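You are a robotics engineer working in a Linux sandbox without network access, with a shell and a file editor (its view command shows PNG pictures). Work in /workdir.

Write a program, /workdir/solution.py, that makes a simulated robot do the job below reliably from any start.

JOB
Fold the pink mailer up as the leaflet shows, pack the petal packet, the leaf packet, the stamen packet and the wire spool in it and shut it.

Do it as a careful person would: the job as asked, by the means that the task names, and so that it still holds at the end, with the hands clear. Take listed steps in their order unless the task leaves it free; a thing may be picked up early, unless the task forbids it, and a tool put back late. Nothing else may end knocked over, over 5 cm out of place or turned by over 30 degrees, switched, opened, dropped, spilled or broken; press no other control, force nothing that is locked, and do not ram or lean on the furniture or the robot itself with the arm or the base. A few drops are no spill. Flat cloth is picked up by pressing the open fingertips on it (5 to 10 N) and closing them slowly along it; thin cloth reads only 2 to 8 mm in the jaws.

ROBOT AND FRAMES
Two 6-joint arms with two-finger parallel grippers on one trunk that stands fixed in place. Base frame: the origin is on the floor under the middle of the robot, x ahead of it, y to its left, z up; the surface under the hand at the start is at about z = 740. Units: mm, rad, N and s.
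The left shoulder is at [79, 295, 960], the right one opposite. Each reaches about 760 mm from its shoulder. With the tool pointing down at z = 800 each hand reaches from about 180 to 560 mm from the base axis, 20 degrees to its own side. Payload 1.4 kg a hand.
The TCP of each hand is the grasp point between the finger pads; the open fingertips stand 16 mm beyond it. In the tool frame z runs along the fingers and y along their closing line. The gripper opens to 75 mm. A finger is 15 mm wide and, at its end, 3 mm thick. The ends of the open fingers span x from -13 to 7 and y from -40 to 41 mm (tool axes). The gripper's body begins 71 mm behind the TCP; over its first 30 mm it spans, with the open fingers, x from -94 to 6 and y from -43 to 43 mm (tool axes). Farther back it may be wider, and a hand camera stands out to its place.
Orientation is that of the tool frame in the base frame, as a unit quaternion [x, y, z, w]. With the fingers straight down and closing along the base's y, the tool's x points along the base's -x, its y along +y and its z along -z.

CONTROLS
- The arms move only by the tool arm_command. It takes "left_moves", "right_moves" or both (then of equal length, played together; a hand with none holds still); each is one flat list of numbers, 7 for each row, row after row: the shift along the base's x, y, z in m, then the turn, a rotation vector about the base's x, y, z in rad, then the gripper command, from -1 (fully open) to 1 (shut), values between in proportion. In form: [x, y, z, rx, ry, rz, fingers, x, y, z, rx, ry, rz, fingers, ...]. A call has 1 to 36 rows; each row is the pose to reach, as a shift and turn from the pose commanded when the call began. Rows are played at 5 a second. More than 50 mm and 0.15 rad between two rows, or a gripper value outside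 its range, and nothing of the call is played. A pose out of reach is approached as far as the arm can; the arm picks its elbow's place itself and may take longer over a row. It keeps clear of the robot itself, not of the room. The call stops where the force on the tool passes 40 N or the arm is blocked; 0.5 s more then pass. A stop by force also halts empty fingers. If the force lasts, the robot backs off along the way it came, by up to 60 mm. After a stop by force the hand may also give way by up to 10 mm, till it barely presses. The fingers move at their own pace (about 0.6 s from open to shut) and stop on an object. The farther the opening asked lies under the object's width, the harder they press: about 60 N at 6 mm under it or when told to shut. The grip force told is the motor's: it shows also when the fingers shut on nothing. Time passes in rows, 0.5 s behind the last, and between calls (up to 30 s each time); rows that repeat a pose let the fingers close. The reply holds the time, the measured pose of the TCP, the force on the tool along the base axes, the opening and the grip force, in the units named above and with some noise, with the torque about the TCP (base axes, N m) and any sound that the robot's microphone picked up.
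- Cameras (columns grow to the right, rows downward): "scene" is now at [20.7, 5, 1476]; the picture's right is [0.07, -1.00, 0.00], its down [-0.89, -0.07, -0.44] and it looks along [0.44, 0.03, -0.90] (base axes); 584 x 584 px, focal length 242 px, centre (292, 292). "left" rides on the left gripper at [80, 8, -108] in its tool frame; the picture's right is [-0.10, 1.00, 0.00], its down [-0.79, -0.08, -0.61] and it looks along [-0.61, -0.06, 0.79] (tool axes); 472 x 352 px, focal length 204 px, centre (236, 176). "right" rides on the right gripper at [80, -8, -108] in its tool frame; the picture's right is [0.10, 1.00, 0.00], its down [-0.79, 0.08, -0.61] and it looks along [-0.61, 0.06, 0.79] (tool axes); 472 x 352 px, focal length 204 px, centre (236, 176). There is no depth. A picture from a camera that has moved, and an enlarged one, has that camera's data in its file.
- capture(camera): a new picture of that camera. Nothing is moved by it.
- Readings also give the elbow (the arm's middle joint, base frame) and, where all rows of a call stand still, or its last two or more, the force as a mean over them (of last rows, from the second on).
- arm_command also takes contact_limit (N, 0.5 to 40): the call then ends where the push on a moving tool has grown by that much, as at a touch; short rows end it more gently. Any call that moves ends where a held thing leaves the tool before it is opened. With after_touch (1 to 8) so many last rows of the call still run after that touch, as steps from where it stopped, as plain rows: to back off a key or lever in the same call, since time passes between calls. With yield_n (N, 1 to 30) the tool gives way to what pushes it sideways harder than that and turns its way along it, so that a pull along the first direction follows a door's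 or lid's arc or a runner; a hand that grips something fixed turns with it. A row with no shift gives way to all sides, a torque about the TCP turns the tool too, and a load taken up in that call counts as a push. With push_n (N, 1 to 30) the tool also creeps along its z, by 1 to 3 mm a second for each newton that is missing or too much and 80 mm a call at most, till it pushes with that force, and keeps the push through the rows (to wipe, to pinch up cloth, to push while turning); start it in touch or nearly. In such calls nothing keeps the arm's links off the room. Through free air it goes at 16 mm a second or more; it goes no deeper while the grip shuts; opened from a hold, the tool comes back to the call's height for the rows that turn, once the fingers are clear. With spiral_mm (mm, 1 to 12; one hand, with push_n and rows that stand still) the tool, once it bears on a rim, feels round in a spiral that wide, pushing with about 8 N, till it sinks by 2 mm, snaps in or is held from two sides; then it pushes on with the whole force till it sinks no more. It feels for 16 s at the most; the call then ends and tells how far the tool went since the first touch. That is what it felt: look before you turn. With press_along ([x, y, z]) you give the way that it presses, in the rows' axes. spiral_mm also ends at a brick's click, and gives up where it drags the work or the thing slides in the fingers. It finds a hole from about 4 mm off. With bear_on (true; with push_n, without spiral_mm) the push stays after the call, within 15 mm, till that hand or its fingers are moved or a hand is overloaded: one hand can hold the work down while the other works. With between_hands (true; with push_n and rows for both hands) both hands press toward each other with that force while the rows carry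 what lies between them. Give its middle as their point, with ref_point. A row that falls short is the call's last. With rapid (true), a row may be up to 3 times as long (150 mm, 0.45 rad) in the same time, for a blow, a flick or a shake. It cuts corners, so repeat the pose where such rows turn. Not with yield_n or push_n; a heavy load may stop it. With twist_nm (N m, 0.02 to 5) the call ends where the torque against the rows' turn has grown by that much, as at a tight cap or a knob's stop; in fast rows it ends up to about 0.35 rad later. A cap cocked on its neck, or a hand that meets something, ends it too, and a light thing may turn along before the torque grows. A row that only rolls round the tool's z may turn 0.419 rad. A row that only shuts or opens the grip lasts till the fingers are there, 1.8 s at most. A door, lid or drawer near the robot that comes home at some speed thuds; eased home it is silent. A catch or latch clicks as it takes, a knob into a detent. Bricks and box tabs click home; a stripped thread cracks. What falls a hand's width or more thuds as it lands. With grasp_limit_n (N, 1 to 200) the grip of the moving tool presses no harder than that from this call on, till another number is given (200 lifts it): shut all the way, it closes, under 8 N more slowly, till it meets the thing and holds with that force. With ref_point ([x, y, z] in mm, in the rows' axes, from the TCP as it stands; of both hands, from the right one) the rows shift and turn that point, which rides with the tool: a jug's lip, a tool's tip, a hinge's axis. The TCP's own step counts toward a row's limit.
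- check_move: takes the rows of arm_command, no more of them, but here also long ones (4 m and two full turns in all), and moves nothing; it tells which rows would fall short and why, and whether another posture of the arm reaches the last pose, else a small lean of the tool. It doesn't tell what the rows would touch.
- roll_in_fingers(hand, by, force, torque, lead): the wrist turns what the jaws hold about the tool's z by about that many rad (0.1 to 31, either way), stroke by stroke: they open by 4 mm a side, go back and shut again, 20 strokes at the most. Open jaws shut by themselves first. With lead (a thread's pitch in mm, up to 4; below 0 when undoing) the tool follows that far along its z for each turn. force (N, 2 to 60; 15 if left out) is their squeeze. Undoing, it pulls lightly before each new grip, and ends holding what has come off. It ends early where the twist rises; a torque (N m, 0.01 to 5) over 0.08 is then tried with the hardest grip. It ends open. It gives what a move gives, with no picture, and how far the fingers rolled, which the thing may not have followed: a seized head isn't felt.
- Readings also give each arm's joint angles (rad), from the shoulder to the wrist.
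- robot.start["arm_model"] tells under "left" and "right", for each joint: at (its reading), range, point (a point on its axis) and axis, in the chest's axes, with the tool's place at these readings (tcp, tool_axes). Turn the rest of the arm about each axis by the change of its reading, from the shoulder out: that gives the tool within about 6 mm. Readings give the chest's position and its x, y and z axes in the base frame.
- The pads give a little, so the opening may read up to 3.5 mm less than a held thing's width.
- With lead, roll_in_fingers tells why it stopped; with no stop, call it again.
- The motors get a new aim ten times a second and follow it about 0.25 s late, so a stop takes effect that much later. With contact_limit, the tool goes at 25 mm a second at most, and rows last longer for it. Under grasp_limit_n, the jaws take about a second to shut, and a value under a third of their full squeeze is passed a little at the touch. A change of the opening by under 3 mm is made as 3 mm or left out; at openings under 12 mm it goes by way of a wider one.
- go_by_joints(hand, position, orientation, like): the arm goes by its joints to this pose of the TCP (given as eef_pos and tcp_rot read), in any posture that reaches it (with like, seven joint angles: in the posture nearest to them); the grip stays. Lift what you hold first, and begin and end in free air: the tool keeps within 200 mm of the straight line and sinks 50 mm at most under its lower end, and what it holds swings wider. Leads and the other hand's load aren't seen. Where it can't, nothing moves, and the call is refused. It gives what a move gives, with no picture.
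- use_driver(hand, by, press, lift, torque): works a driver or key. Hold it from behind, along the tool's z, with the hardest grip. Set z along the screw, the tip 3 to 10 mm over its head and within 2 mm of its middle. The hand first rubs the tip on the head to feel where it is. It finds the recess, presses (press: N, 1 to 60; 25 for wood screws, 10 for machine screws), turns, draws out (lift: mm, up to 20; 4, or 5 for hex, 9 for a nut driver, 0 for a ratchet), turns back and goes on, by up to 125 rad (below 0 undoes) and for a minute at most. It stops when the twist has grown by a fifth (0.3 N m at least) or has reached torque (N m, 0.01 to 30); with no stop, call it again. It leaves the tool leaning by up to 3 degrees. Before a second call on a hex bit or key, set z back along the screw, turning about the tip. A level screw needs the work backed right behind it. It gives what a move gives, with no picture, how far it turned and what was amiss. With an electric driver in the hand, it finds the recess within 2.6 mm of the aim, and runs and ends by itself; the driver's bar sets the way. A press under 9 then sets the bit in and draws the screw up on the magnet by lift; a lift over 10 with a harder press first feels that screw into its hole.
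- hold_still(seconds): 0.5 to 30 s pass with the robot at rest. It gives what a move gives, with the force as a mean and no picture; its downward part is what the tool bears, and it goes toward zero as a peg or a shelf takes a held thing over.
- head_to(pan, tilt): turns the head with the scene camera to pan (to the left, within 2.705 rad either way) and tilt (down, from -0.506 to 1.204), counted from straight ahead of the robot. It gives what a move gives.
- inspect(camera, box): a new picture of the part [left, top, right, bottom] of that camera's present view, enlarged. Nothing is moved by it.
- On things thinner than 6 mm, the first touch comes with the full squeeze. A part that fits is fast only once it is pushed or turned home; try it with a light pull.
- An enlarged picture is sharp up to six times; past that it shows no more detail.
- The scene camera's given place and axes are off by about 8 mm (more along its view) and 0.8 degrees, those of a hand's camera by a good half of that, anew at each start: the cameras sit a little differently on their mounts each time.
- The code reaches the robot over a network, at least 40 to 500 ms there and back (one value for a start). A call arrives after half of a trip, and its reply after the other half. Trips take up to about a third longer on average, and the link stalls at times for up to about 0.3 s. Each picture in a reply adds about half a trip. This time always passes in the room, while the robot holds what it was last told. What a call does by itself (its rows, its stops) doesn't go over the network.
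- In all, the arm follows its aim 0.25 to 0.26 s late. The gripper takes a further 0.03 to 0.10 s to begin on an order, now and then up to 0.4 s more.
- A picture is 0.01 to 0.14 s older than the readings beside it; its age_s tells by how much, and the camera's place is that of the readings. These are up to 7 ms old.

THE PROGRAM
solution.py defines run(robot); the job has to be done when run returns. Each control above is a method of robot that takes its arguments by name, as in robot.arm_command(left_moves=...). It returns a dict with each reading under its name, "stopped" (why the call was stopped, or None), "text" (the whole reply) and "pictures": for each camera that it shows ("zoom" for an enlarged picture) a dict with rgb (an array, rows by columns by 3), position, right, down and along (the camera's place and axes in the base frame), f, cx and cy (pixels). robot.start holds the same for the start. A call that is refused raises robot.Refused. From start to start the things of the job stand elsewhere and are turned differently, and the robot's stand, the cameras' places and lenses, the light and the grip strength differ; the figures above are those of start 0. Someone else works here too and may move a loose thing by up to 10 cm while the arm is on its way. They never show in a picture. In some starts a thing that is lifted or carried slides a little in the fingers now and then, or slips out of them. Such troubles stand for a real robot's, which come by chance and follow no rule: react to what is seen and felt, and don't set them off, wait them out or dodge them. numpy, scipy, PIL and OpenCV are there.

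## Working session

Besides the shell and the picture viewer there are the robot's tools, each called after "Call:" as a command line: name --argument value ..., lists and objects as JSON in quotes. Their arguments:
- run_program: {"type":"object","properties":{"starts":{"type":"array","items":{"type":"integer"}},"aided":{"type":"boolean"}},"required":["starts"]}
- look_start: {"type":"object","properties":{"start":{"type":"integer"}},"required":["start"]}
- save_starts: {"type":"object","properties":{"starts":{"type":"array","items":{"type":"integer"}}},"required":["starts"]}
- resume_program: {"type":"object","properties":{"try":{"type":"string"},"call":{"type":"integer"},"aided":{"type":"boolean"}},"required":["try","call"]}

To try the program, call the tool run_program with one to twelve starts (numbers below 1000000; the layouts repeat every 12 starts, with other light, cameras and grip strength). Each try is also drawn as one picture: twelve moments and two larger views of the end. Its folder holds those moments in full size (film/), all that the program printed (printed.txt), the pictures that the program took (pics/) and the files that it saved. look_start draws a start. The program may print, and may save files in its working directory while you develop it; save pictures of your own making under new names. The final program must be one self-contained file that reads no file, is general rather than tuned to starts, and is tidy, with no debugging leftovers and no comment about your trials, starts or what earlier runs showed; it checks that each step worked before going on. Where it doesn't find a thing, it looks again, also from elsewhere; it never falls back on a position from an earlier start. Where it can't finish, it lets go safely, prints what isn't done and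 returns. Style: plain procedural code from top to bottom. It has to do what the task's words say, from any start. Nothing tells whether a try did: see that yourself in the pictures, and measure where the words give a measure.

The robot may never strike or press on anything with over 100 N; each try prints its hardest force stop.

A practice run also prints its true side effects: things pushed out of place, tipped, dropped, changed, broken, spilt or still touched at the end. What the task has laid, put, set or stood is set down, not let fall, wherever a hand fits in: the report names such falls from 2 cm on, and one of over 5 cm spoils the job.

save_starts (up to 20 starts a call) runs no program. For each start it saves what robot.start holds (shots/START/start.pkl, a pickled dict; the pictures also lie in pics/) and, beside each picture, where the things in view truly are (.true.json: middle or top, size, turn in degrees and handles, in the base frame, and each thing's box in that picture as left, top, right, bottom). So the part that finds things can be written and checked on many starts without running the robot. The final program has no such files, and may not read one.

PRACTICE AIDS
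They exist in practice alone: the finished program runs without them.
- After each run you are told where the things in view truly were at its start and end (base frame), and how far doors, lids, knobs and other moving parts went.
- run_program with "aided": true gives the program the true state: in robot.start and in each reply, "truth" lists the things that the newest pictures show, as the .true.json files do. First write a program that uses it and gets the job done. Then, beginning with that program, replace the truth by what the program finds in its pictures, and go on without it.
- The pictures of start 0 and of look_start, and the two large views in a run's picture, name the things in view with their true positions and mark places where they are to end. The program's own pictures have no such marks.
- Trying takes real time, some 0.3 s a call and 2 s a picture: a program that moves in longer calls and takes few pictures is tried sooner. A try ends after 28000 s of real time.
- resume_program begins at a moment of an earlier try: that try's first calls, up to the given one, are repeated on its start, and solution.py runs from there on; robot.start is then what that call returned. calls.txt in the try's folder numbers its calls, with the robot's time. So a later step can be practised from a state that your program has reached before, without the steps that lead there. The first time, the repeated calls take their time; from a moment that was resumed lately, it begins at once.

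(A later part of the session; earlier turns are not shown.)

```bash
cd /workdir; ls; wc -l src/*.py
```

```text
__pycache__
dev
pics
runs
shots
show_true.py
solution.py
src
start0
v.png
    5 src/ed.py
  111 src/harness.py
  364 src/p1_core.py
  413 src/p2_vision.py
  554 src/p3_steps.py
  122 src/p4_things.py
  158 src/p5_main.py
   20 src/t_open.py
 1747 total
resume: state of LOOK #n -> resume_program call n-1
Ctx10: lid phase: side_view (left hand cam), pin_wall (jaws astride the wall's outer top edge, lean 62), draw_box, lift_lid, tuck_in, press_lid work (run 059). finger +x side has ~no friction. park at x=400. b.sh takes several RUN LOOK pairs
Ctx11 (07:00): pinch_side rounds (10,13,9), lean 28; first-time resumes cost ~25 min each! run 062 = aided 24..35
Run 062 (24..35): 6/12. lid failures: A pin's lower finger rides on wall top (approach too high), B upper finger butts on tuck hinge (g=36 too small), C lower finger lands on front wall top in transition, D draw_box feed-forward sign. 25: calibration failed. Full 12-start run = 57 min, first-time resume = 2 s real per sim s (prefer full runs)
```

```bash
cd /workdir; cat src/p5_main.py
```

```text
# ---------------------------------------------------------------- the job

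def begin(robot):
    world.update({'robot': robot, 'reply': robot.start, 'scene': as_view(robot.start['pictures']['scene']),
                  'scene errors': np.zeros(6), 'creased': set(), 'clicks': Counter(), 'listening': None,
                  'tries': Counter(), 'things': {}, 'packed': [], 'calibrated': False, 'task': None})
    for h in HANDS:
        model = arm_model(robot.start['arm_model'][h])
        arms[h] = dict(read=model, true=model, errors=np.zeros(18), F=NONE, at=NONE, way=np.zeros(6))
        take_stock(h)


def calibrate():
    """Bring the cameras and the arms into one frame, with the flat blank as their gauge."""
    clear_view()
    survey()
    calibrate_scene_camera()
    before = dict(mailer)
    for h in HANDS:
        calibrate_arm(h)
    look()
    if np.hypot(mailer['x'] - before['x'], mailer['y'] - before['y']) > 6:
        raise Setback('the blank was moved meanwhile')
    world['calibrated'] = True


def look():
    """See where the mailer is, how its creases stand and what lies in it."""
    stand_by()
    fixed = {name for h in filter(locked, HANDS)
             for name in ('front', 'back', h + ' front ear', h + ' back ear', *side_angles(h, 0, 0, 0))}
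    for name in fixed:
        mailer[name] = 81 if 'top' in name else 99 if 'inner' in name else 90
    creases, expected = [name for name in PANELS if name in world['creased'] - fixed], dict(mailer)
    view = find_mailer(creases)
    if 'tuck' in creases:
        shape = {**mailer, **{name: expected[name] for name in creases}}
        mailer.update(fit_shape([view, side_view()], shape, creases))
        stand_by(LEFT)
        if mailer['lid'] > 30 and min(mailer[h + ' wing'] for h in HANDS) > 78:
            world['creased'] -= {h + ' wing' for h in HANDS}
    elif all(map(locked, HANDS)):
        world['packed'] = [name for name in SIZES if in_box(view, name)]


def open_ears(h):
    """The ears of a side that are still to be pushed in; they have to stand nearly square for the side wall to rise.
    The push on the back ear may bend the front ear out again."""
    tries, names = world['tries'], [h + ' back ear', h + ' front ear']
    while names:
        fussy = mailer[h + ' outer'] < 30 and tries[names[0]] < 3 + tries['raise_side', h]
        if mailer[names[0]] < (77 if fussy else 60):
            break
        names.pop(0)
    return names


def side_step(h):
    """What is to be done next for a side wall that is not locked."""
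    tries, outer = world['tries'], mailer[h + ' outer']
    if outer > 78 and world['task'] == ('fold_side', h):
        return press_side
    if min(local(on_panel(h + ' wing', -X * SIDE[h], 178)[0])[1] for X in (87, 140)) < 54:
        return right_lid
    if outer < 30:
        return raise_side
    return fold_side if locked(OTHER[h]) or tries['right_lid', h] > tries['fold_side', h] else right_lid


def next_step():
    """The first step of the job that is still to do, or None, and its arguments."""
    if not world['calibrated']:
        return calibrate,
    unlocked = [h for h in (RIGHT, LEFT) if not locked(h)]
    if not world['tries']['fold_ears', RIGHT]:
        if not world['tries']['raise_front',]:
            find_things()
            for name, (x, y, _) in sorted(world['things'].items(), key=lambda thing: -abs(thing[1][1])):
                if abs(y) < 410:
                    return park, name
        if mailer['front'] < 28:
            return (raise_front,) if lies_at(*work_place('front')) else (slide_blank, *work_place('front'))
        if mailer['front'] < (70 if 'back' not in world['creased'] else 50):
            return fold_front,
        if mailer['back'] < 30:
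            return raise_back,
        if mailer['back'] < 76:
            return (fold_back,) if lies_at(*work_place('back')) else (bring, 'back')
    for h in unlocked:
        if open_ears(h):
            return fold_ears, h, open_ears(h)
    if unlocked:
        return side_step(unlocked[0]), unlocked[0]
    for name in SLOTS:
        if name not in world['packed']:
            find_things()
            if name not in world['things']:
                raise Setback(f'the {name} is not in view')
            place = world['things'][name]
            return pack if choose_grip(nearer_hand(place), name, place, *packing_grip(name)) else park, name
    if mailer['lid'] < 20 or min(mailer[h + ' wing'] for h in HANDS) < 70:
        return fold_tuck if mailer['tuck'] < 45 and mailer['lid'] < 20 else fold_wings,
    if mailer['lid'] + mailer['tuck'] < 160:
        if not lies_at(*work_place('lid')):
            return draw_box,
        return tuck_in if mailer['lid'] < 58 else lift_lid,
    return press_lid if mailer['lid'] < 87 else None,


def let_go():
    """After a setback: take the load off both arms, open the jaws a little and draw the hands back from the work."""
    for stage in range(4):
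        for h in HANDS:
            low = arms[h]['p'][2] < TABLE + 170
            try:
                if stage in (0, 2):
                    aim_anew(h)
                elif stage == 1 and low:
                    move({h: dict(g=min(opening(h) + 25, 75), n=4)})
                    move({h: dict(by=-70 * arms[h]['R'][:, 2] + 15 * UP, v=15)})
                elif stage == 3:
                    move({h: dict(by=50 * low * UP)})
                    stand_by(h)
            except (Setback, world['robot'].Refused) as setback:
                print(f'While the {h} hand drew back:', setback)


def report_undone():
    missing = [name for name in SIZES if name not in world['packed']]
    if not all(map(locked, HANDS)):
        print('Not done: the walls are not all folded and locked.')
    if missing:
        print('Not done: still to be packed are the', ', the '.join(missing) + '.')
    print('Not done: the mailer is not shut.')


def run(robot):
    begin(robot)
    setbacks = 0
    while setbacks < 12:
        try:
            if world['calibrated']:
                look()
            step, *arguments = next_step()
            if step is None:
                print('The mailer is folded, packed and shut.')
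                return
            task = world['task'] = step.__name__, *arguments[:1]
            world['tries'][task] += 1
            if world['tries'][task] > (12 if task[0] == 'slide_blank' else 7):
                break
            world['listening'] = None
            step(*arguments)
        except (Setback, robot.Refused) as setback:
            print('Setback:', setback)
            setbacks += 1
            let_go()
    report_undone()
```

```bash
cd /workdir; cat src/p3_steps.py
```

```text
# ---------------------------------------------------------------- way points on the card

def beside(h, out, Y, Z=0):
    """A point of the mailer's frame, this far out toward a hand's side."""
    return at(-SIDE[h] * out, Y, Z)


def behind(name, X, Y, gap, angles):
    """The point this far behind the middle of a panel's card, and the way in which a push there folds it."""
    p, normal = on_panel(name, X, Y, angles)
    return p - gap * normal, normal


def finger(p, R, g, toward=-UP):
    """The way point that brings one fingertip of the open hand to p: the one that lies farther toward a direction."""
    offset = np.sign(R[:, 1] @ toward) * g / 2
    return dict(p=p - offset * R[:, 1], R=R, g=g, at=vec(0, offset, 0))


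def riding(h, name, X, Y, slant, angles=()):
    """The way point of a hand that has a panel between its jaws. It comes from its own side, and by `slant` from
    the panel's far end."""
    R, t = panel_poses({**mailer, **dict(angles)})[name]
    z, y = level(slant) * (SIDE[h], -1, 0), -SIDE[h] * UP
    return dict(p=t + R @ vec(-SIDE[h] * X, Y, 0), R=R @ np.column_stack([np.cross(y, z), y, z]), at=NONE, v=14)


def bulge(R, normal):
    """How far the last 22 mm of the shut fingers stand out from their tip in a direction."""
    x, y, z = normal @ R
    return max(abs(y) * (3 + back / 7) + max(6 * x, -(5 + 0.86 * back) * x) - back * z for back in (0, 22))


def spring(angle, length, rest=0):
    """The moment (N mm) with which a crease of this length resists, when it is folded beyond where it rests."""
    return length * np.radians(np.clip(angle - rest, 0, 17 + 0.37 * max(angle - 17, 0)))


def drawn_back(point, distance, **more):
    """A way point on the way to another one, this far back along the fingers."""
    return dict(point, by=-distance * point['R'][:, 2], **more)


def take_panel(ways, grip, distance, g):
    """Bring open jaws round panels, along the fingers, and shut them."""
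    move({h: [drawn_back(way, distance, g=g, swing=True, v=40), dict(way, v=20)] for h, way in ways.items()})
    move({h: dict(g=0, n=7) for h in ways}, grasp_limit_n=grip)


def leave(h, g, distance):
    """Way points that open the jaws and draw the hand back along its fingers."""
    return [dict(F=NONE, n=2), dict(g=g, n=3), dict(by=-distance * arms[h]['R'][:, 2], v=20)]


def expect(angles):
    """Note where creases should rest now; from here on, pictures are searched for them."""
    mailer.update(angles)
    world['creased'] |= set(angles)


# ---------------------------------------------------------------- moving the mailer

def slide_blank(x, y, bearing):
    """Press two fingertips on the flat blank and draw it toward a place."""
    missing = wrap(bearing - mailer['bearing'])
    start, end = at(0, 45), vec(x - 20 * (abs(missing) > 30), y, TABLE) + 45 * level(bearing)
    angle = np.clip(2.3 * missing, -75, 75) * (start[0] - end[0] < 60)
    spots = {h: at(0, 15, 3) + 112 * SIDE[h] * level(90 - angle / 2) for h in HANDS}
    move({h: [dict(p=spots[h] + 60 * UP, R=tool(-60 * SIDE[h], 120 * SIDE[h], 22), g=0, at=NONE, swing=True, v=40),
              dict(p=spots[h] + 8 * UP)] for h in HANDS})
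    paths = {h: [start + (end - start) * t + turn(UP, angle * t) @ (spots[h] - start) for t in np.linspace(0, 1, 9)]
             for h in HANDS}
    n = int(max(norm(path[1] - path[0]) for path in paths.values()) / 12) + 1
    move({h: [dict(p=path[0], n=2), dict(F=-3.5 * UP, n=2)]
          + [dict(p=b, F=-3.5 * UP + 1.6 * (b - a) / (norm(b - a) + 0.1), n=n) for a, b in zip(path, path[1:])]
          + [dict(n=1)] for h, path in paths.items()})
    move({h: [dict(F=NONE, n=2), dict(by=50 * UP, v=20)] for h in HANDS})
    mailer['bearing'] += 0.42 * angle
    mailer['x'], mailer['y'], _ = end - along(0, 45)


def on_front(k, angle=88, lift=0):
    """The way point of the hand that has the front wall between its jaws."""
    X, Y, *stance = arms[k]['hold']
    return dict(p=on_panel('front', X, Y, {'front': angle})[0] + lift * UP, at=NONE, F=NONE,
                R=turn(along(1, 0), 90 - angle) @ aim(*stance))


def take_front(k, X=None):
    """Grip the front wall: with a hand that leans out to its side, or with an upright one at X."""
    Y = -89 if world['packed'] else -80.5
    arms[k]['hold'] = (-38 * SIDE[k], Y, -90 * SIDE[k], 90 * SIDE[k], 35) if X is None else (X, Y, 90)
    take_panel({k: on_front(k, min(90, mailer['front'] + 4))}, grip=40, distance=80, g=60)
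    if not 0.3 < opening(k) < 8:
        raise Setback('the front wall is not between the jaws')
    arms[k]['hold'] = (local(where(k)[0])[0], *arms[k]['hold'][1:])


def carry(k, x, y, bearing):
    """Take the mailer to a place by its front wall, and hold it down there."""
    move({k: dict(on_front(k, lift=5), n=2)})
    mailer.update(x=x, y=y, bearing=bearing, front=88)
    move({k: [dict(on_front(k, lift=5), v=14), dict(on_front(k), n=2), dict(F=-8 * UP, n=2)]})
    feel_place(k)


def feel_place(k):
    """Take the mailer's place from that of the hand on its front wall."""
    p, R = where(k)
    across = R[:, 1] * np.sign(R[:, 1] @ along(0, 1))
    mailer['bearing'] = np.degrees(np.arctan2(across[1], across[0]))
    mailer['x'], mailer['y'], _ = at(0, 0) + p - on_front(k)['p']


def work_place(step):
    """Where the mailer is to lie for a step, with all of it on the table: x, y and the lid's bearing."""
    x, margin, y, bearing = {'front': (390, 135, 40, -60), 'back': (388, 85, 48, -42), 'sides': (410, 115, 0, 0),
                             'lid': (527, 0, 0, 0)}[step]
    return max(x, world['edge'] + margin), y, bearing


def lies_at(x, y, bearing):
    return np.hypot(mailer['x'] - x, mailer['y'] - y) < 18 and abs(wrap(mailer['bearing'] - bearing)) < 6


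# ---------------------------------------------------------------- front and back wall

def pin_floor(k):
    p = at(0, 26, 3)
    move({k: [dict(p=p + 60 * UP, R=aim(90, -30, 25), g=0, at=NONE, swing=True), dict(p=p + 3 * UP, v=20)]},
         grasp_limit_n=200)
    move({k: [dict(p=p - 2 * UP, n=2), dict(F=-3 * UP, n=2), dict(F=-16 * UP, n=4)]})


def get_under_front():
    """The right hand grips the front wall's edge against a fingertip on the floor, and rolls it up a little;
    a left finger slips under it. Tells whether the grip held."""
    def rolled(angle, g):
        R = turn(along(-1, 0), angle - 2.3) @ aim(90)
        return dict(finger(at(80, -50, 3), R, g, along(0, 1)), n=1)

    flat, start = aim(90, 180, 68), rolled(0, 75)
    move({RIGHT: [drawn_back(start, 70, swing=True, n=0), drawn_back(start, 4, v=20, n=0)],
          LEFT: [dict(finger(at(-80, -135, 60), flat, 75), swing=True), dict(finger(at(-80, -129, 6), flat, 75), v=20)]})
    move({RIGHT: [dict(start, at=0.3 * start['at'], n=2), dict(F=-22 * UP, n=5),
                  dict(rolled(0, 70), at=0.3 * start['at'], g=63, n=4)]}, grasp_limit_n=200)
    move({RIGHT: [dict(rolled(angle, 66), g=g) for angle, g in ((6, 60), (12, 60), (16, 57))]})
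    held = world['reply']['right_finger_force'] > 2.5
    if held:
        move({LEFT: dict(finger(at(-80, -103, 5), flat, 75), n=4)})
    move({RIGHT: [dict(by=along(0, -7, 2), g=75, F=NONE, n=4), dict(by=along(0, 15, 50))]})
    return held


def push_front(angles, R, g, rest):
    for angle in angles:
        p, normal = behind('front', -60, -104.5, 3.5, {'front': angle})
        yield dict(finger(p, R(angle), g), F=normal * 1.2 * spring(angle, 205, rest) / 48, v=12)


def raise_front():
    """Raise the front wall with a finger that lies flat under it."""
    def flat(_):
        return aim(90, 180, 68)

    if not get_under_front():
        move({LEFT: dict(by=60 * UP)})
        return
    expect({'front': 46})
    pin_floor(RIGHT)
    move({LEFT: [*push_front((25, 35, 50, 65, 80, 95, 102), flat, 75, 0)]})
    wait(2)
    move({LEFT: [*push_front((80, 65, 50), flat, 75, 50), dict(by=along(0, -50)), dict(by=50 * UP)],
          RIGHT: [dict(n=6), dict(F=NONE, n=2), dict(by=90 * UP)]})


def fold_front():
    """Bend the front wall well over, so that it stays upright."""
    def steeper(angle):
        return aim(90, 180, np.clip(180 - angle, 48, 55))

    rest = mailer['front']
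    start = next(push_front([min(rest, 50) - 8], steeper, 0, 180))
    pin_floor(RIGHT)
    move({LEFT: [dict(start, by=along(0, -45, 50), swing=True), dict(start, by=along(0, -35)), dict(start, v=12)]})
    expect({'front': 82})
    move({LEFT: [*push_front((50, 65, 80, 100, 110, 120, 130, 138, 146), steeper, 0, rest)]})
    wait(6)
    move({LEFT: [*push_front((130, 115, 100, 85, 70), steeper, 0, 85), dict(by=along(0, -30, 70))],
          RIGHT: [dict(n=10), dict(F=NONE, n=2), dict(by=90 * UP)]})


def raise_back():
    """Lift the mailer by its front wall, lay its lid on a finger, and raise the back wall with that finger."""
    def pushing(angles, rest):
        for angle in angles:
            lever = np.interp(angle, (10, 80), (105, 80))
            p, normal = behind('back', 74, 56.5 + lever, 3, {'back': angle})
            yield dict(finger(p, turn(along(1, 0), 0.6 * max(0, angle - 25)) @ aim(0, -90, 68), 75), v=12,
                       F=normal * (spring(angle, 205, rest) + 24 * level(angle)[0]) / lever)

    take_front(LEFT, -15)
    move({LEFT: dict(on_front(LEFT, 90, 110), v=15)})
    mailer.update(zip(('x', 'y', 'bearing'), work_place('back')))
    move({LEFT: dict(on_front(LEFT, 90, 110), v=12)})
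    path = [finger(at(*p), aim(0, -90, 68), 75) for p in ((165, 168, 70), (158, 165, 6), (112, 165, 6), (76, 160, 8))]
    move({RIGHT: [dict(path[0], swing=True), dict(path[1], v=20)]})
    move({RIGHT: path[2:]}, speed=10)
    move({LEFT: [dict(on_front(LEFT, 90, 15), F=along(0, 0.7), v=15), dict(on_front(LEFT, 90), n=3), dict(n=2)]})
    feel_place(LEFT)
    inner = finger(at(-15, -28, 8), aim(90, 0, 1), 56, along(0, 1))
    move({LEFT: [dict(g=56, n=4), dict(inner, v=8), dict(by=-5 * UP, n=2), dict(F=-16 * UP, n=4)]})
    expect({'back': 56, 'lid': 5, 'left wing': 0, 'right wing': 10})
    move({RIGHT: [*pushing((20, 35, 50, 65, 80, 95, 105), 0)]})
    wait(5)
    move({RIGHT: [*pushing((90, 75, 62), 65), dict(by=along(85, 0), F=NONE)]})
    move({LEFT: leave(LEFT, 56, 85)})


def fold_back():
    """Pin the left side of the blank and bend the back wall well over, so that it stays upright."""
    def pushing(lever, angles, rest):
        for angle in angles:
            p, normal = behind('back', 5, 56.5 + lever, 5, {'back': angle})
            yield dict(p=p, R=aim(45, -45, np.interp(angle, (60, 85, 110, 140), (72, 64, 50, 35))), g=0, v=12,
                       F=normal * 1.2 * (spring(angle, 205, rest) + 24 * level(angle)[0]) / lever)

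    rest = mailer['back']
    start = dict(next(pushing(92, [min(rest, 60) - 6], 180)), F=NONE)
    move({RIGHT: [dict(p=at(165, 160, 60), R=aim(30, -60, 66), g=0, at=NONE, swing=True),
                  dict(p=at(25, 185, 55), R=start['R']), start],
          LEFT: [dict(p=at(-198, -10, 55), R=aim(), g=52, at=NONE, swing=True), dict(p=at(-198, -10, 8), v=20),
                 dict(by=-6 * UP, n=2), dict(F=-20 * UP, n=4)]}, grasp_limit_n=200)
    expect({'back': 92, 'left back ear': -24, 'right back ear': -24})
    move({RIGHT: [*pushing(92, (55, 70, 85, 100, 110, 120, 130, 138), rest)]})
    wait(2)
    move({RIGHT: [*pushing(92, (120, 105, 90, 70), 80), *pushing(56, [64], 80)]})
    move({RIGHT: [*pushing(56, (85, 100, 115, 130, 140, 150, 160), 70)]})
    wait(4)
    move({RIGHT: dict(F=1.5 * arms[RIGHT]['F'], n=4)})
    wait(8)
    move({RIGHT: [*pushing(56, (140, 120, 105, 90, 75), 92), dict(by=along(60, 50, 30), F=NONE)]})
    move({LEFT: [dict(F=NONE, n=2), dict(by=along(-10, 0, 80))]})


def bring(step):
    take_front(LEFT, -15)
    carry(LEFT, *work_place(step))
    move({LEFT: leave(LEFT, 56, 85)})


# ---------------------------------------------------------------- ears and side walls

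def fold_ear(h, name):
    """Push an ear in, well past square, with the shut fingers."""
    def pushing(angles, rest, gap=0):
        for angle in angles:
            stance = (75, 90, 40) if front else [np.interp(angle, (0, 40, 70, 100, 125, 146), column) for column in (
                (9, 24, 43, 14, 2, 1), (88, 115, 134, 145, 165, 182), (50, 54, 55, 55, 50, 50))]
            R, lever = aim(*stance, h=h), 36 if front else np.interp(angle, (70, 100), (32, 36))
            p, normal = on_panel(name, -(95 + lever) * SIDE[h], -86 if front else 78.5, {name: angle})
            yield dict(p=p - normal * (1.5 + gap + bulge(R, normal)), R=R, g=0, at=NONE, v=12 if front else 7,
                       F=normal * spring(angle, 57, rest) / lever)

    front, rest, out = 'front' in name, mailer[name], -SIDE[h]
    start = next(pushing([min(rest, 0) - 8], 0, 10 if front else 20))
    move({h: [dict(start, by=along(60 * out, 0, 50), swing=True, v=40), dict(start, by=along(30 * out, 0, 5)),
              dict(start, v=20)]}, grasp_limit_n=200)
    expect({name: 88})
    world['tries'][name] += 1
    move({h: [*pushing((min(rest, 0), 10, 30, 50, 70, 85, 100, 115, 128, 138, 146), rest)]})
    wait(4)
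    move({h: [*pushing((130, 115, 100, 85, 70), 92), dict(by=along(50 * out, -10, 30), F=NONE)]})


def fold_ears(h, names):
    k = OTHER[h]
    take_front(k)
    for name in names:
        carry(k, work_place('sides')[0], 0, 15 * SIDE[h] * ('back' in name))
        move({k: dict(F=-13 * UP, n=2)})
        fold_ear(h, name)
    move({k: leave(k, 56, 85)})


def right_lid(h):
    """Grip a wing, pull the back wall upright by it, and bend it and the lid back, out of the side wall's way."""
    def gripping(back, lid, wing):
        return riding(h, name, 110, 183, 35, {'back': back, 'lid': lid, name: wing})

    k, name, x = OTHER[h], h + ' wing', work_place('sides')[0]
    take_front(k)
    carry(k, x - 10, 0, 20 * SIDE[h])
    take_panel({h: gripping(mailer['back'], mailer['lid'], mailer[name])}, grip=40, distance=70, g=70)
    peak = gripping(93, -10, -27)
    crease = (on_panel('lid', -87 * SIDE[h], 119.5, {'back': 93})[0] - peak['p']) @ peak['R']
    move({h: [gripping(85, -3, 0), dict(peak, F=along(0, -3.2), at=crease), dict(n=10)],
          k: [dict(n=2), dict(F=along(0, 2.5, -10), n=5)]})
    expect({'back': 88, 'lid': -3, name: -10})
    move({h: dict(gripping(89, -5, -12), F=along(0, -0.5)), k: dict(F=-8 * UP, n=2)})
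    move({h: leave(h, 50, 75)})
    carry(k, x, 0, 0)
    move({k: leave(k, 56, 85)})


def side_angles(h, outer, top, inner):
    return {h + ' outer': outer, h + ' top': top, h + ' inner': inner}


def raise_side(h):
    """Tilt the mailer, lay its side on a finger, and raise the outer wall with that finger."""
    def pushing(angles, rest):
        for angle in angles:
            angles = side_angles(h, min(angle, 90), max(angle - 90, 0), 0)
            p, normal = behind(h + name, -reach * SIDE[h], -8, 3, angles)
            yield dict(finger(p, flat, 75), F=normal * spring(angle, 115, rest) / (reach - 98), v=12)

    k = OTHER[h]
    name, reach = (' inner', 195) if mailer[h + ' top'] + mailer[h + ' inner'] < 20 else (' outer', 150)
    take_front(k)
    carry(k, *work_place('sides'))
    flat, down = aim(0, 90, 68, h), dict(p=arms[k]['p'], R=arms[k]['R'], n=5)
    tilt, edge = turn(along(0, SIDE[h]), 7.5), beside(k, 98, 0)
    move({h: [dict(finger(beside(h, 250, -8, 70), flat, 75), swing=True),
              dict(finger(beside(h, 245, -8, 8), flat, 75), v=20)],
          k: [dict(F=NONE, n=2), dict(p=edge + tilt @ (down['p'] - edge), R=tilt @ down['R'], n=5)]})
    move({h: dict(finger(beside(h, reach, -8, 10 if reach > 160 else 6), flat, 75), v=12)})
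    move({k: [down, dict(F=-12 * UP, n=3)]})
    expect(side_angles(h, 48, mailer[h + ' top'], mailer[h + ' inner']))
    move({h: [*pushing((20, 35, 50, 65, 80, 90, 110), 0)]})
    wait(2)
    move({h: [*pushing((80, 60), 50), dict(by=along(-60 * SIDE[h], 0), F=NONE)]})
    move({k: leave(k, 56, 85)})


def fold_side(h):
    """Fold the inner wall over the ears and down, pinch the two walls together and press their tabs home."""
    def pushing(outer, top, inner, g, lean, force):
        p, normal = behind(h + ' inner', -213 * SIDE[h], -8, 4, side_angles(h, outer, top, inner))
        R = turn(along(0, -SIDE[h]), lean) @ aim(0, 180, 35, h)
        return dict(finger(p, R, g, along(SIDE[h], 0)), F=normal * force, v=10)

    def astride(outer):
        p, normal = behind(h + ' outer', -147 * SIDE[h], -8, 4, {h + ' outer': outer})
        R = turn(along(0, -SIDE[h]), min(90 - outer, 38)) @ aim(0, 180, 35, h)
        return dict(finger(p, R, 52, -normal), F=normal * spring(outer, 115, rest) / 49, v=10)

    k, rest = OTHER[h], mailer[h + ' outer']
    if mailer[h + ' top'] + mailer[h + ' inner'] < 50:
        way = [pushing(*stage) for stage in (
            (38, 0, 0, 52, 38, 0), (55, 0, 0, 52, 32, 0.3), (72, 0, 0, 52, 22, 0.6), (90, 0, 0, 52, 12, 1),
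            (90, 25, 15, 52, 5, 2), (90, 45, 30, 52, 0, 2), (90, 60, 45, 52, 0, 2))]
        approach = along(-45 * SIDE[h], 0, 10)
    else:
        way = [astride(outer) for outer in np.linspace(rest - 8, 92, 5)]
        approach = -60 * way[0]['R'][:, 2]
    take_front(k)
    carry(k, *work_place('sides'))
    move({h: [dict(way[0], by=approach, swing=True, v=30), dict(way[0], v=15)], k: dict(F=-12 * UP, n=3)},
         grasp_limit_n=200)
    expect(side_angles(h, 50, 40, 60))
    world['listening'] = h
    move({h: way[1:]})
    move({h: [pushing(90, top, inner, g, 0, 2) for top, inner, g in ((75, 50, 52), (80, 60, 44), (80, 75, 34), (80, 86, 26))]})
    for grip in (10, 13, 9):
        if not locked(h):
            pinch_side(h, grip)
    move({h: leave(h, 40, 70)})
    move({k: leave(k, 56, 85)})


def pinch_side(h, grip):
    """Squeeze the two walls together while lifting the tabs over the floor. Then slide a light grip down them,
    which draws the tabs into their slots."""
    move({h: [dict(p=beside(h, 95, -8, 23), R=aim(0, 180, 28, h), g=18, F=NONE, at=NONE, n=3),
              dict(by=4 * UP, g=0, n=3), dict(n=8)]}, grasp_limit_n=40)
    if opening(h) < 11:
        expect(side_angles(h, 90, 75, 105))
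        move({h: dict(g=14, n=3)})
        move({h: dict(g=0, n=8)}, grasp_limit_n=grip)
    for force in (15, 20, 24):
        if not locked(h) and opening(h) < 11 and local(where(h)[0])[2] > 20:
            move({h: [dict(F=-force * UP, n=4), dict(n=1)]})
    move({h: [dict(F=NONE, n=3), dict(g=18, n=2)]})


def locked(h):
    return world['clicks'][h] >= 2


def press_side(h):
    """Press on the top of a side wall till its tabs click."""
    world['listening'] = h
    move({h: [dict(p=beside(h, 93, -20, 95), R=aim(-90, 90, 10, h), g=16, at=NONE, swing=True),
              dict(p=beside(h, 93, -20, 70), v=15)]}, grasp_limit_n=200)
    move({h: [dict(by=-5 * UP, n=2), dict(F=-10 * UP, n=3)]})
    for force in (16, 21, 25, 29):
        if not locked(h):
            move({h: [dict(F=-force * UP, n=3), dict(n=1)]})
    move({h: [dict(F=NONE, n=3), dict(by=50 * UP, v=20)]})


# ---------------------------------------------------------------- the lid

def fold_tuck():
    """Grip the tuck flap from the side and bend it well over."""
    def gripping(lid, tuck, force=0):
        return dict(riding(LEFT, 'tuck', 62, 260, 40, {'lid': lid, 'tuck': tuck}), F=along(0, force))

    take_front(RIGHT)
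    carry(RIGHT, 410, -15, -10)
    start = gripping(mailer['lid'], mailer['tuck'])
    move({LEFT: [dict(start, by=along(-55, 0), g=60, swing=True, v=40), dict(start, v=20)]})
    move({LEFT: dict(g=0, n=6)}, grasp_limit_n=40)
    expect({'tuck': 66, 'lid': -6})
    move({LEFT: [gripping(*stage) for stage in ((8, 20), (10, 45), (0, 70, 1), (-14, 93, 2), (-28, 116, 2.8))]})
    wait(5)
    move({LEFT: [gripping(-10, 90, 1), gripping(2, 66)]})
    move({LEFT: leave(LEFT, 40, 60)})
    carry(RIGHT, 420, 0, 0)
    move({RIGHT: leave(RIGHT, 56, 85)})


def fold_wings():
    """Grip both wings, fold them in and lead them into the box; then lower the lid on by its edge."""
    def gripping(h, wing, lid, x, slant=32, force=0):
        angles = {h + ' wing': wing, 'lid': lid, 'x': x}
        return dict(riding(h, h + ' wing', 125, 174, slant, angles), F=-force * UP)

    def let_go(h):
        return [dict(g=22, F=NONE, n=3), dict(by=-40 * arms[h]['R'][:, 2], v=15), dict(by=along(-60 * SIDE[h], 0, 30))]

    def over_edge(lid, height=0, force=0):
        return dict(p=on_panel('lid', 20, 229.6, {'lid': lid})[0] + (height - 1) * UP, R=aim(70, -125, 35), g=18,
                    F=-force * UP, v=12)

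    x = mailer['x']
    take_panel({h: gripping(h, mailer[h + ' wing'], mailer['lid'], x) for h in HANDS}, grip=25, distance=50, g=50)
    expect({'lid': 45, 'left wing': 88, 'right wing': 88})
    mailer.update(x=535, y=0, bearing=0)
    for stages in (((15, 0, x), (35, 0, 450), (55, 0, 480), (75, 2, 515), (92, 7, 535)),
                   ((92, 17, 535, 32, 0.5), (92, 27, 535, 33, 1))):
        move({h: [dict(gripping(h, *stage), n=4) for stage in stages] for h in HANDS})
    move({LEFT: dict(F=-2.5 * UP, n=3), RIGHT: let_go(RIGHT)})
    move({RIGHT: [dict(over_edge(26, 40), by=along(60, 0), swing=True, v=30), over_edge(26, 30), over_edge(26, 3),
                  over_edge(30, 0, 2)]})
    move({LEFT: let_go(LEFT)})
    move({RIGHT: [over_edge(lid, 0, 3) for lid in (38, 47, 57)]})
    wait(5)
    move({RIGHT: [dict(by=30 * UP, F=NONE, v=5), dict(by=along(40, 0, 50))]})


def on_wall(h, out, Z, g=13):
    """The way point of a hand that lies nearly level beside the box, by its upper fingertip."""
    return finger(beside(h, out, 0, Z), aim(15, 105, 62, h), g, UP)


def pin_walls(hands, out, force):
    """Bring the jaws astride the outer top edge of side walls, and press down there."""
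    Z = 72 - 2 * (world['tries']['pin'] % 3)
    move({h: [dict(on_wall(h, 150, 85, 17), swing=True), dict(on_wall(h, 106, Z, 17), v=20)] for h in hands},
         grasp_limit_n=200)
    move({h: [dict(by=UP * (arms[h]['p'] - where(h)[0]), n=2), dict(by=along((106 - out) * SIDE[h], 0), n=4),
              dict(on_wall(h, out, 66), n=3), dict(F=-force * UP, n=5)] for h in hands})


def unpin(h):
    return [dict(F=NONE, n=4), dict(by=along(-45 * SIDE[h], 0, 25))]


def as_told(h, tolerance=10):
    return norm(where(h)[0] - arms[h]['p']) < tolerance


def draw_box():
    """Press lightly on both side walls and draw the box to where the hands can shut it."""
    pin_walls(HANDS, 91, 4)
    before = at(0, 0)
    mailer.update(zip(('x', 'y', 'bearing'), work_place('lid')))
    drag = 2.2 * (at(0, 0) - before) / (norm(at(0, 0) - before) + 1)
    move({h: [dict(F=drag - 4 * UP, n=1), dict(on_wall(h, 91, 66), n=10), dict(n=2), *unpin(h)] for h in HANDS})


def from_front(lean):
    R = aim(90, 180, lean)
    return turn(R[:, 1] * np.sign(R[2, 1]), 15) @ R


def on_lid(lid, force, g=60):
    """The way point of the right hand's upper finger on the lid."""
    p, normal = behind('lid', -15, 209, 2.5, {'lid': lid})
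    return dict(finger(p, from_front(30), g, UP), F=normal * force, n=3)


def tuck_in():
    """Pin the box, push the tuck flap in behind the front wall with one finger and lower the lid with the other."""
    def on_tuck(lid, tuck, gap=0, g=50, lowering=0):
        p, normal = on_panel('tuck', -20, 263, {'lid': lid, 'tuck': tuck})
        moment = 164 * np.clip(np.radians(tuck - rest + 22), 0, 0.58 + 0.004 * tuck) * (tuck > rest)
        down, back, _ = level(min(tuck + lid - 90, 55))
        return dict(finger(p - normal * (gap + 3 + 3 * max(0, -normal[2] - 0.6)), from_front(48), g), n=3,
                    F=moment / 34 * along(0, back, -down) + lowering * along(0, -0.67, -0.74))

    lid, rest, peak = mailer['lid'], mailer['tuck'], min(116 + 6 * world['tries']['lift_lid',], 128)
    pin_walls([LEFT], 87, 15)
    if not as_told(LEFT):
        world['tries']['pin'] += 1
        move({LEFT: unpin(LEFT)})
        return
    move({RIGHT: [dict(on_tuck(lid, rest, 50), swing=True, n=0), dict(on_tuck(lid, rest, 8), v=20, n=0)]})
    move({RIGHT: [on_tuck(*stage) for stage in ((lid, rest), (lid + 1, 80), (lid + 2, 92), (46, 104), (47, peak))]})
    move({RIGHT: [on_tuck(lid, tuck, 0, 34, lowering) for lid, tuck, lowering in (
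        (49, peak, 0.5), (55, peak, 1), (62, peak - 2, 1.5), (68, peak - 4, 1.5))]})
    if as_told(LEFT) and local(where(RIGHT)[0])[2] < 104:
        move({RIGHT: [dict(on_lid(69, 3, 36), n=4), on_lid(71, 3)]})
        move({RIGHT: on_lid(82, 3)})
        if as_told(RIGHT, 15):
            expect({'lid': 90, 'tuck': 90})
            move({LEFT: unpin(LEFT)})
            press_home()
            return
    else:
        move({RIGHT: on_tuck(45, 95)})
    move({RIGHT: [on_tuck(45, 65, 15), on_tuck(45, 65, 60)]})
    move({LEFT: unpin(LEFT)})


def press_home():
    move({RIGHT: [on_lid(90, 3.5), on_lid(92, 7)]})
    wait(5)
    move({RIGHT: [dict(F=NONE, n=3), dict(by=along(0, -10, 15), v=5), dict(by=along(30, -10, 70))]})


def press_lid():
    """Press down a lid whose tuck flap is in."""
    start = on_lid(mailer['lid'], 0)
    move({RIGHT: [dict(start, by=along(0, -20, 60), swing=True, n=0), dict(start, by=10 * UP, n=0), start]})
    expect({'lid': 90, 'tuck': 90})
    press_home()


def lift_lid():
    """Raise the lid again with a finger under its tuck flap, which has missed the box."""
    def under(lid, gap=0):
        edge = on_panel('tuck', 0, 286.6, {'lid': lid})[0]
        return dict(finger(edge + along(0, 18, -7 - gap), aim(90, 180, 72), 75), v=10)

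    lid = mailer['lid']
    move({RIGHT: [dict(under(lid, 18), by=along(0, -60), swing=True, v=30), under(lid, 18)]})
    move({RIGHT: [dict(under(angle), F=0.6 * UP) for angle in (lid, 55, 42, 30)]})
    move({RIGHT: [under(42), dict(under(55), F=NONE), dict(by=along(0, -60))]})
    expect({'lid': 48})
```

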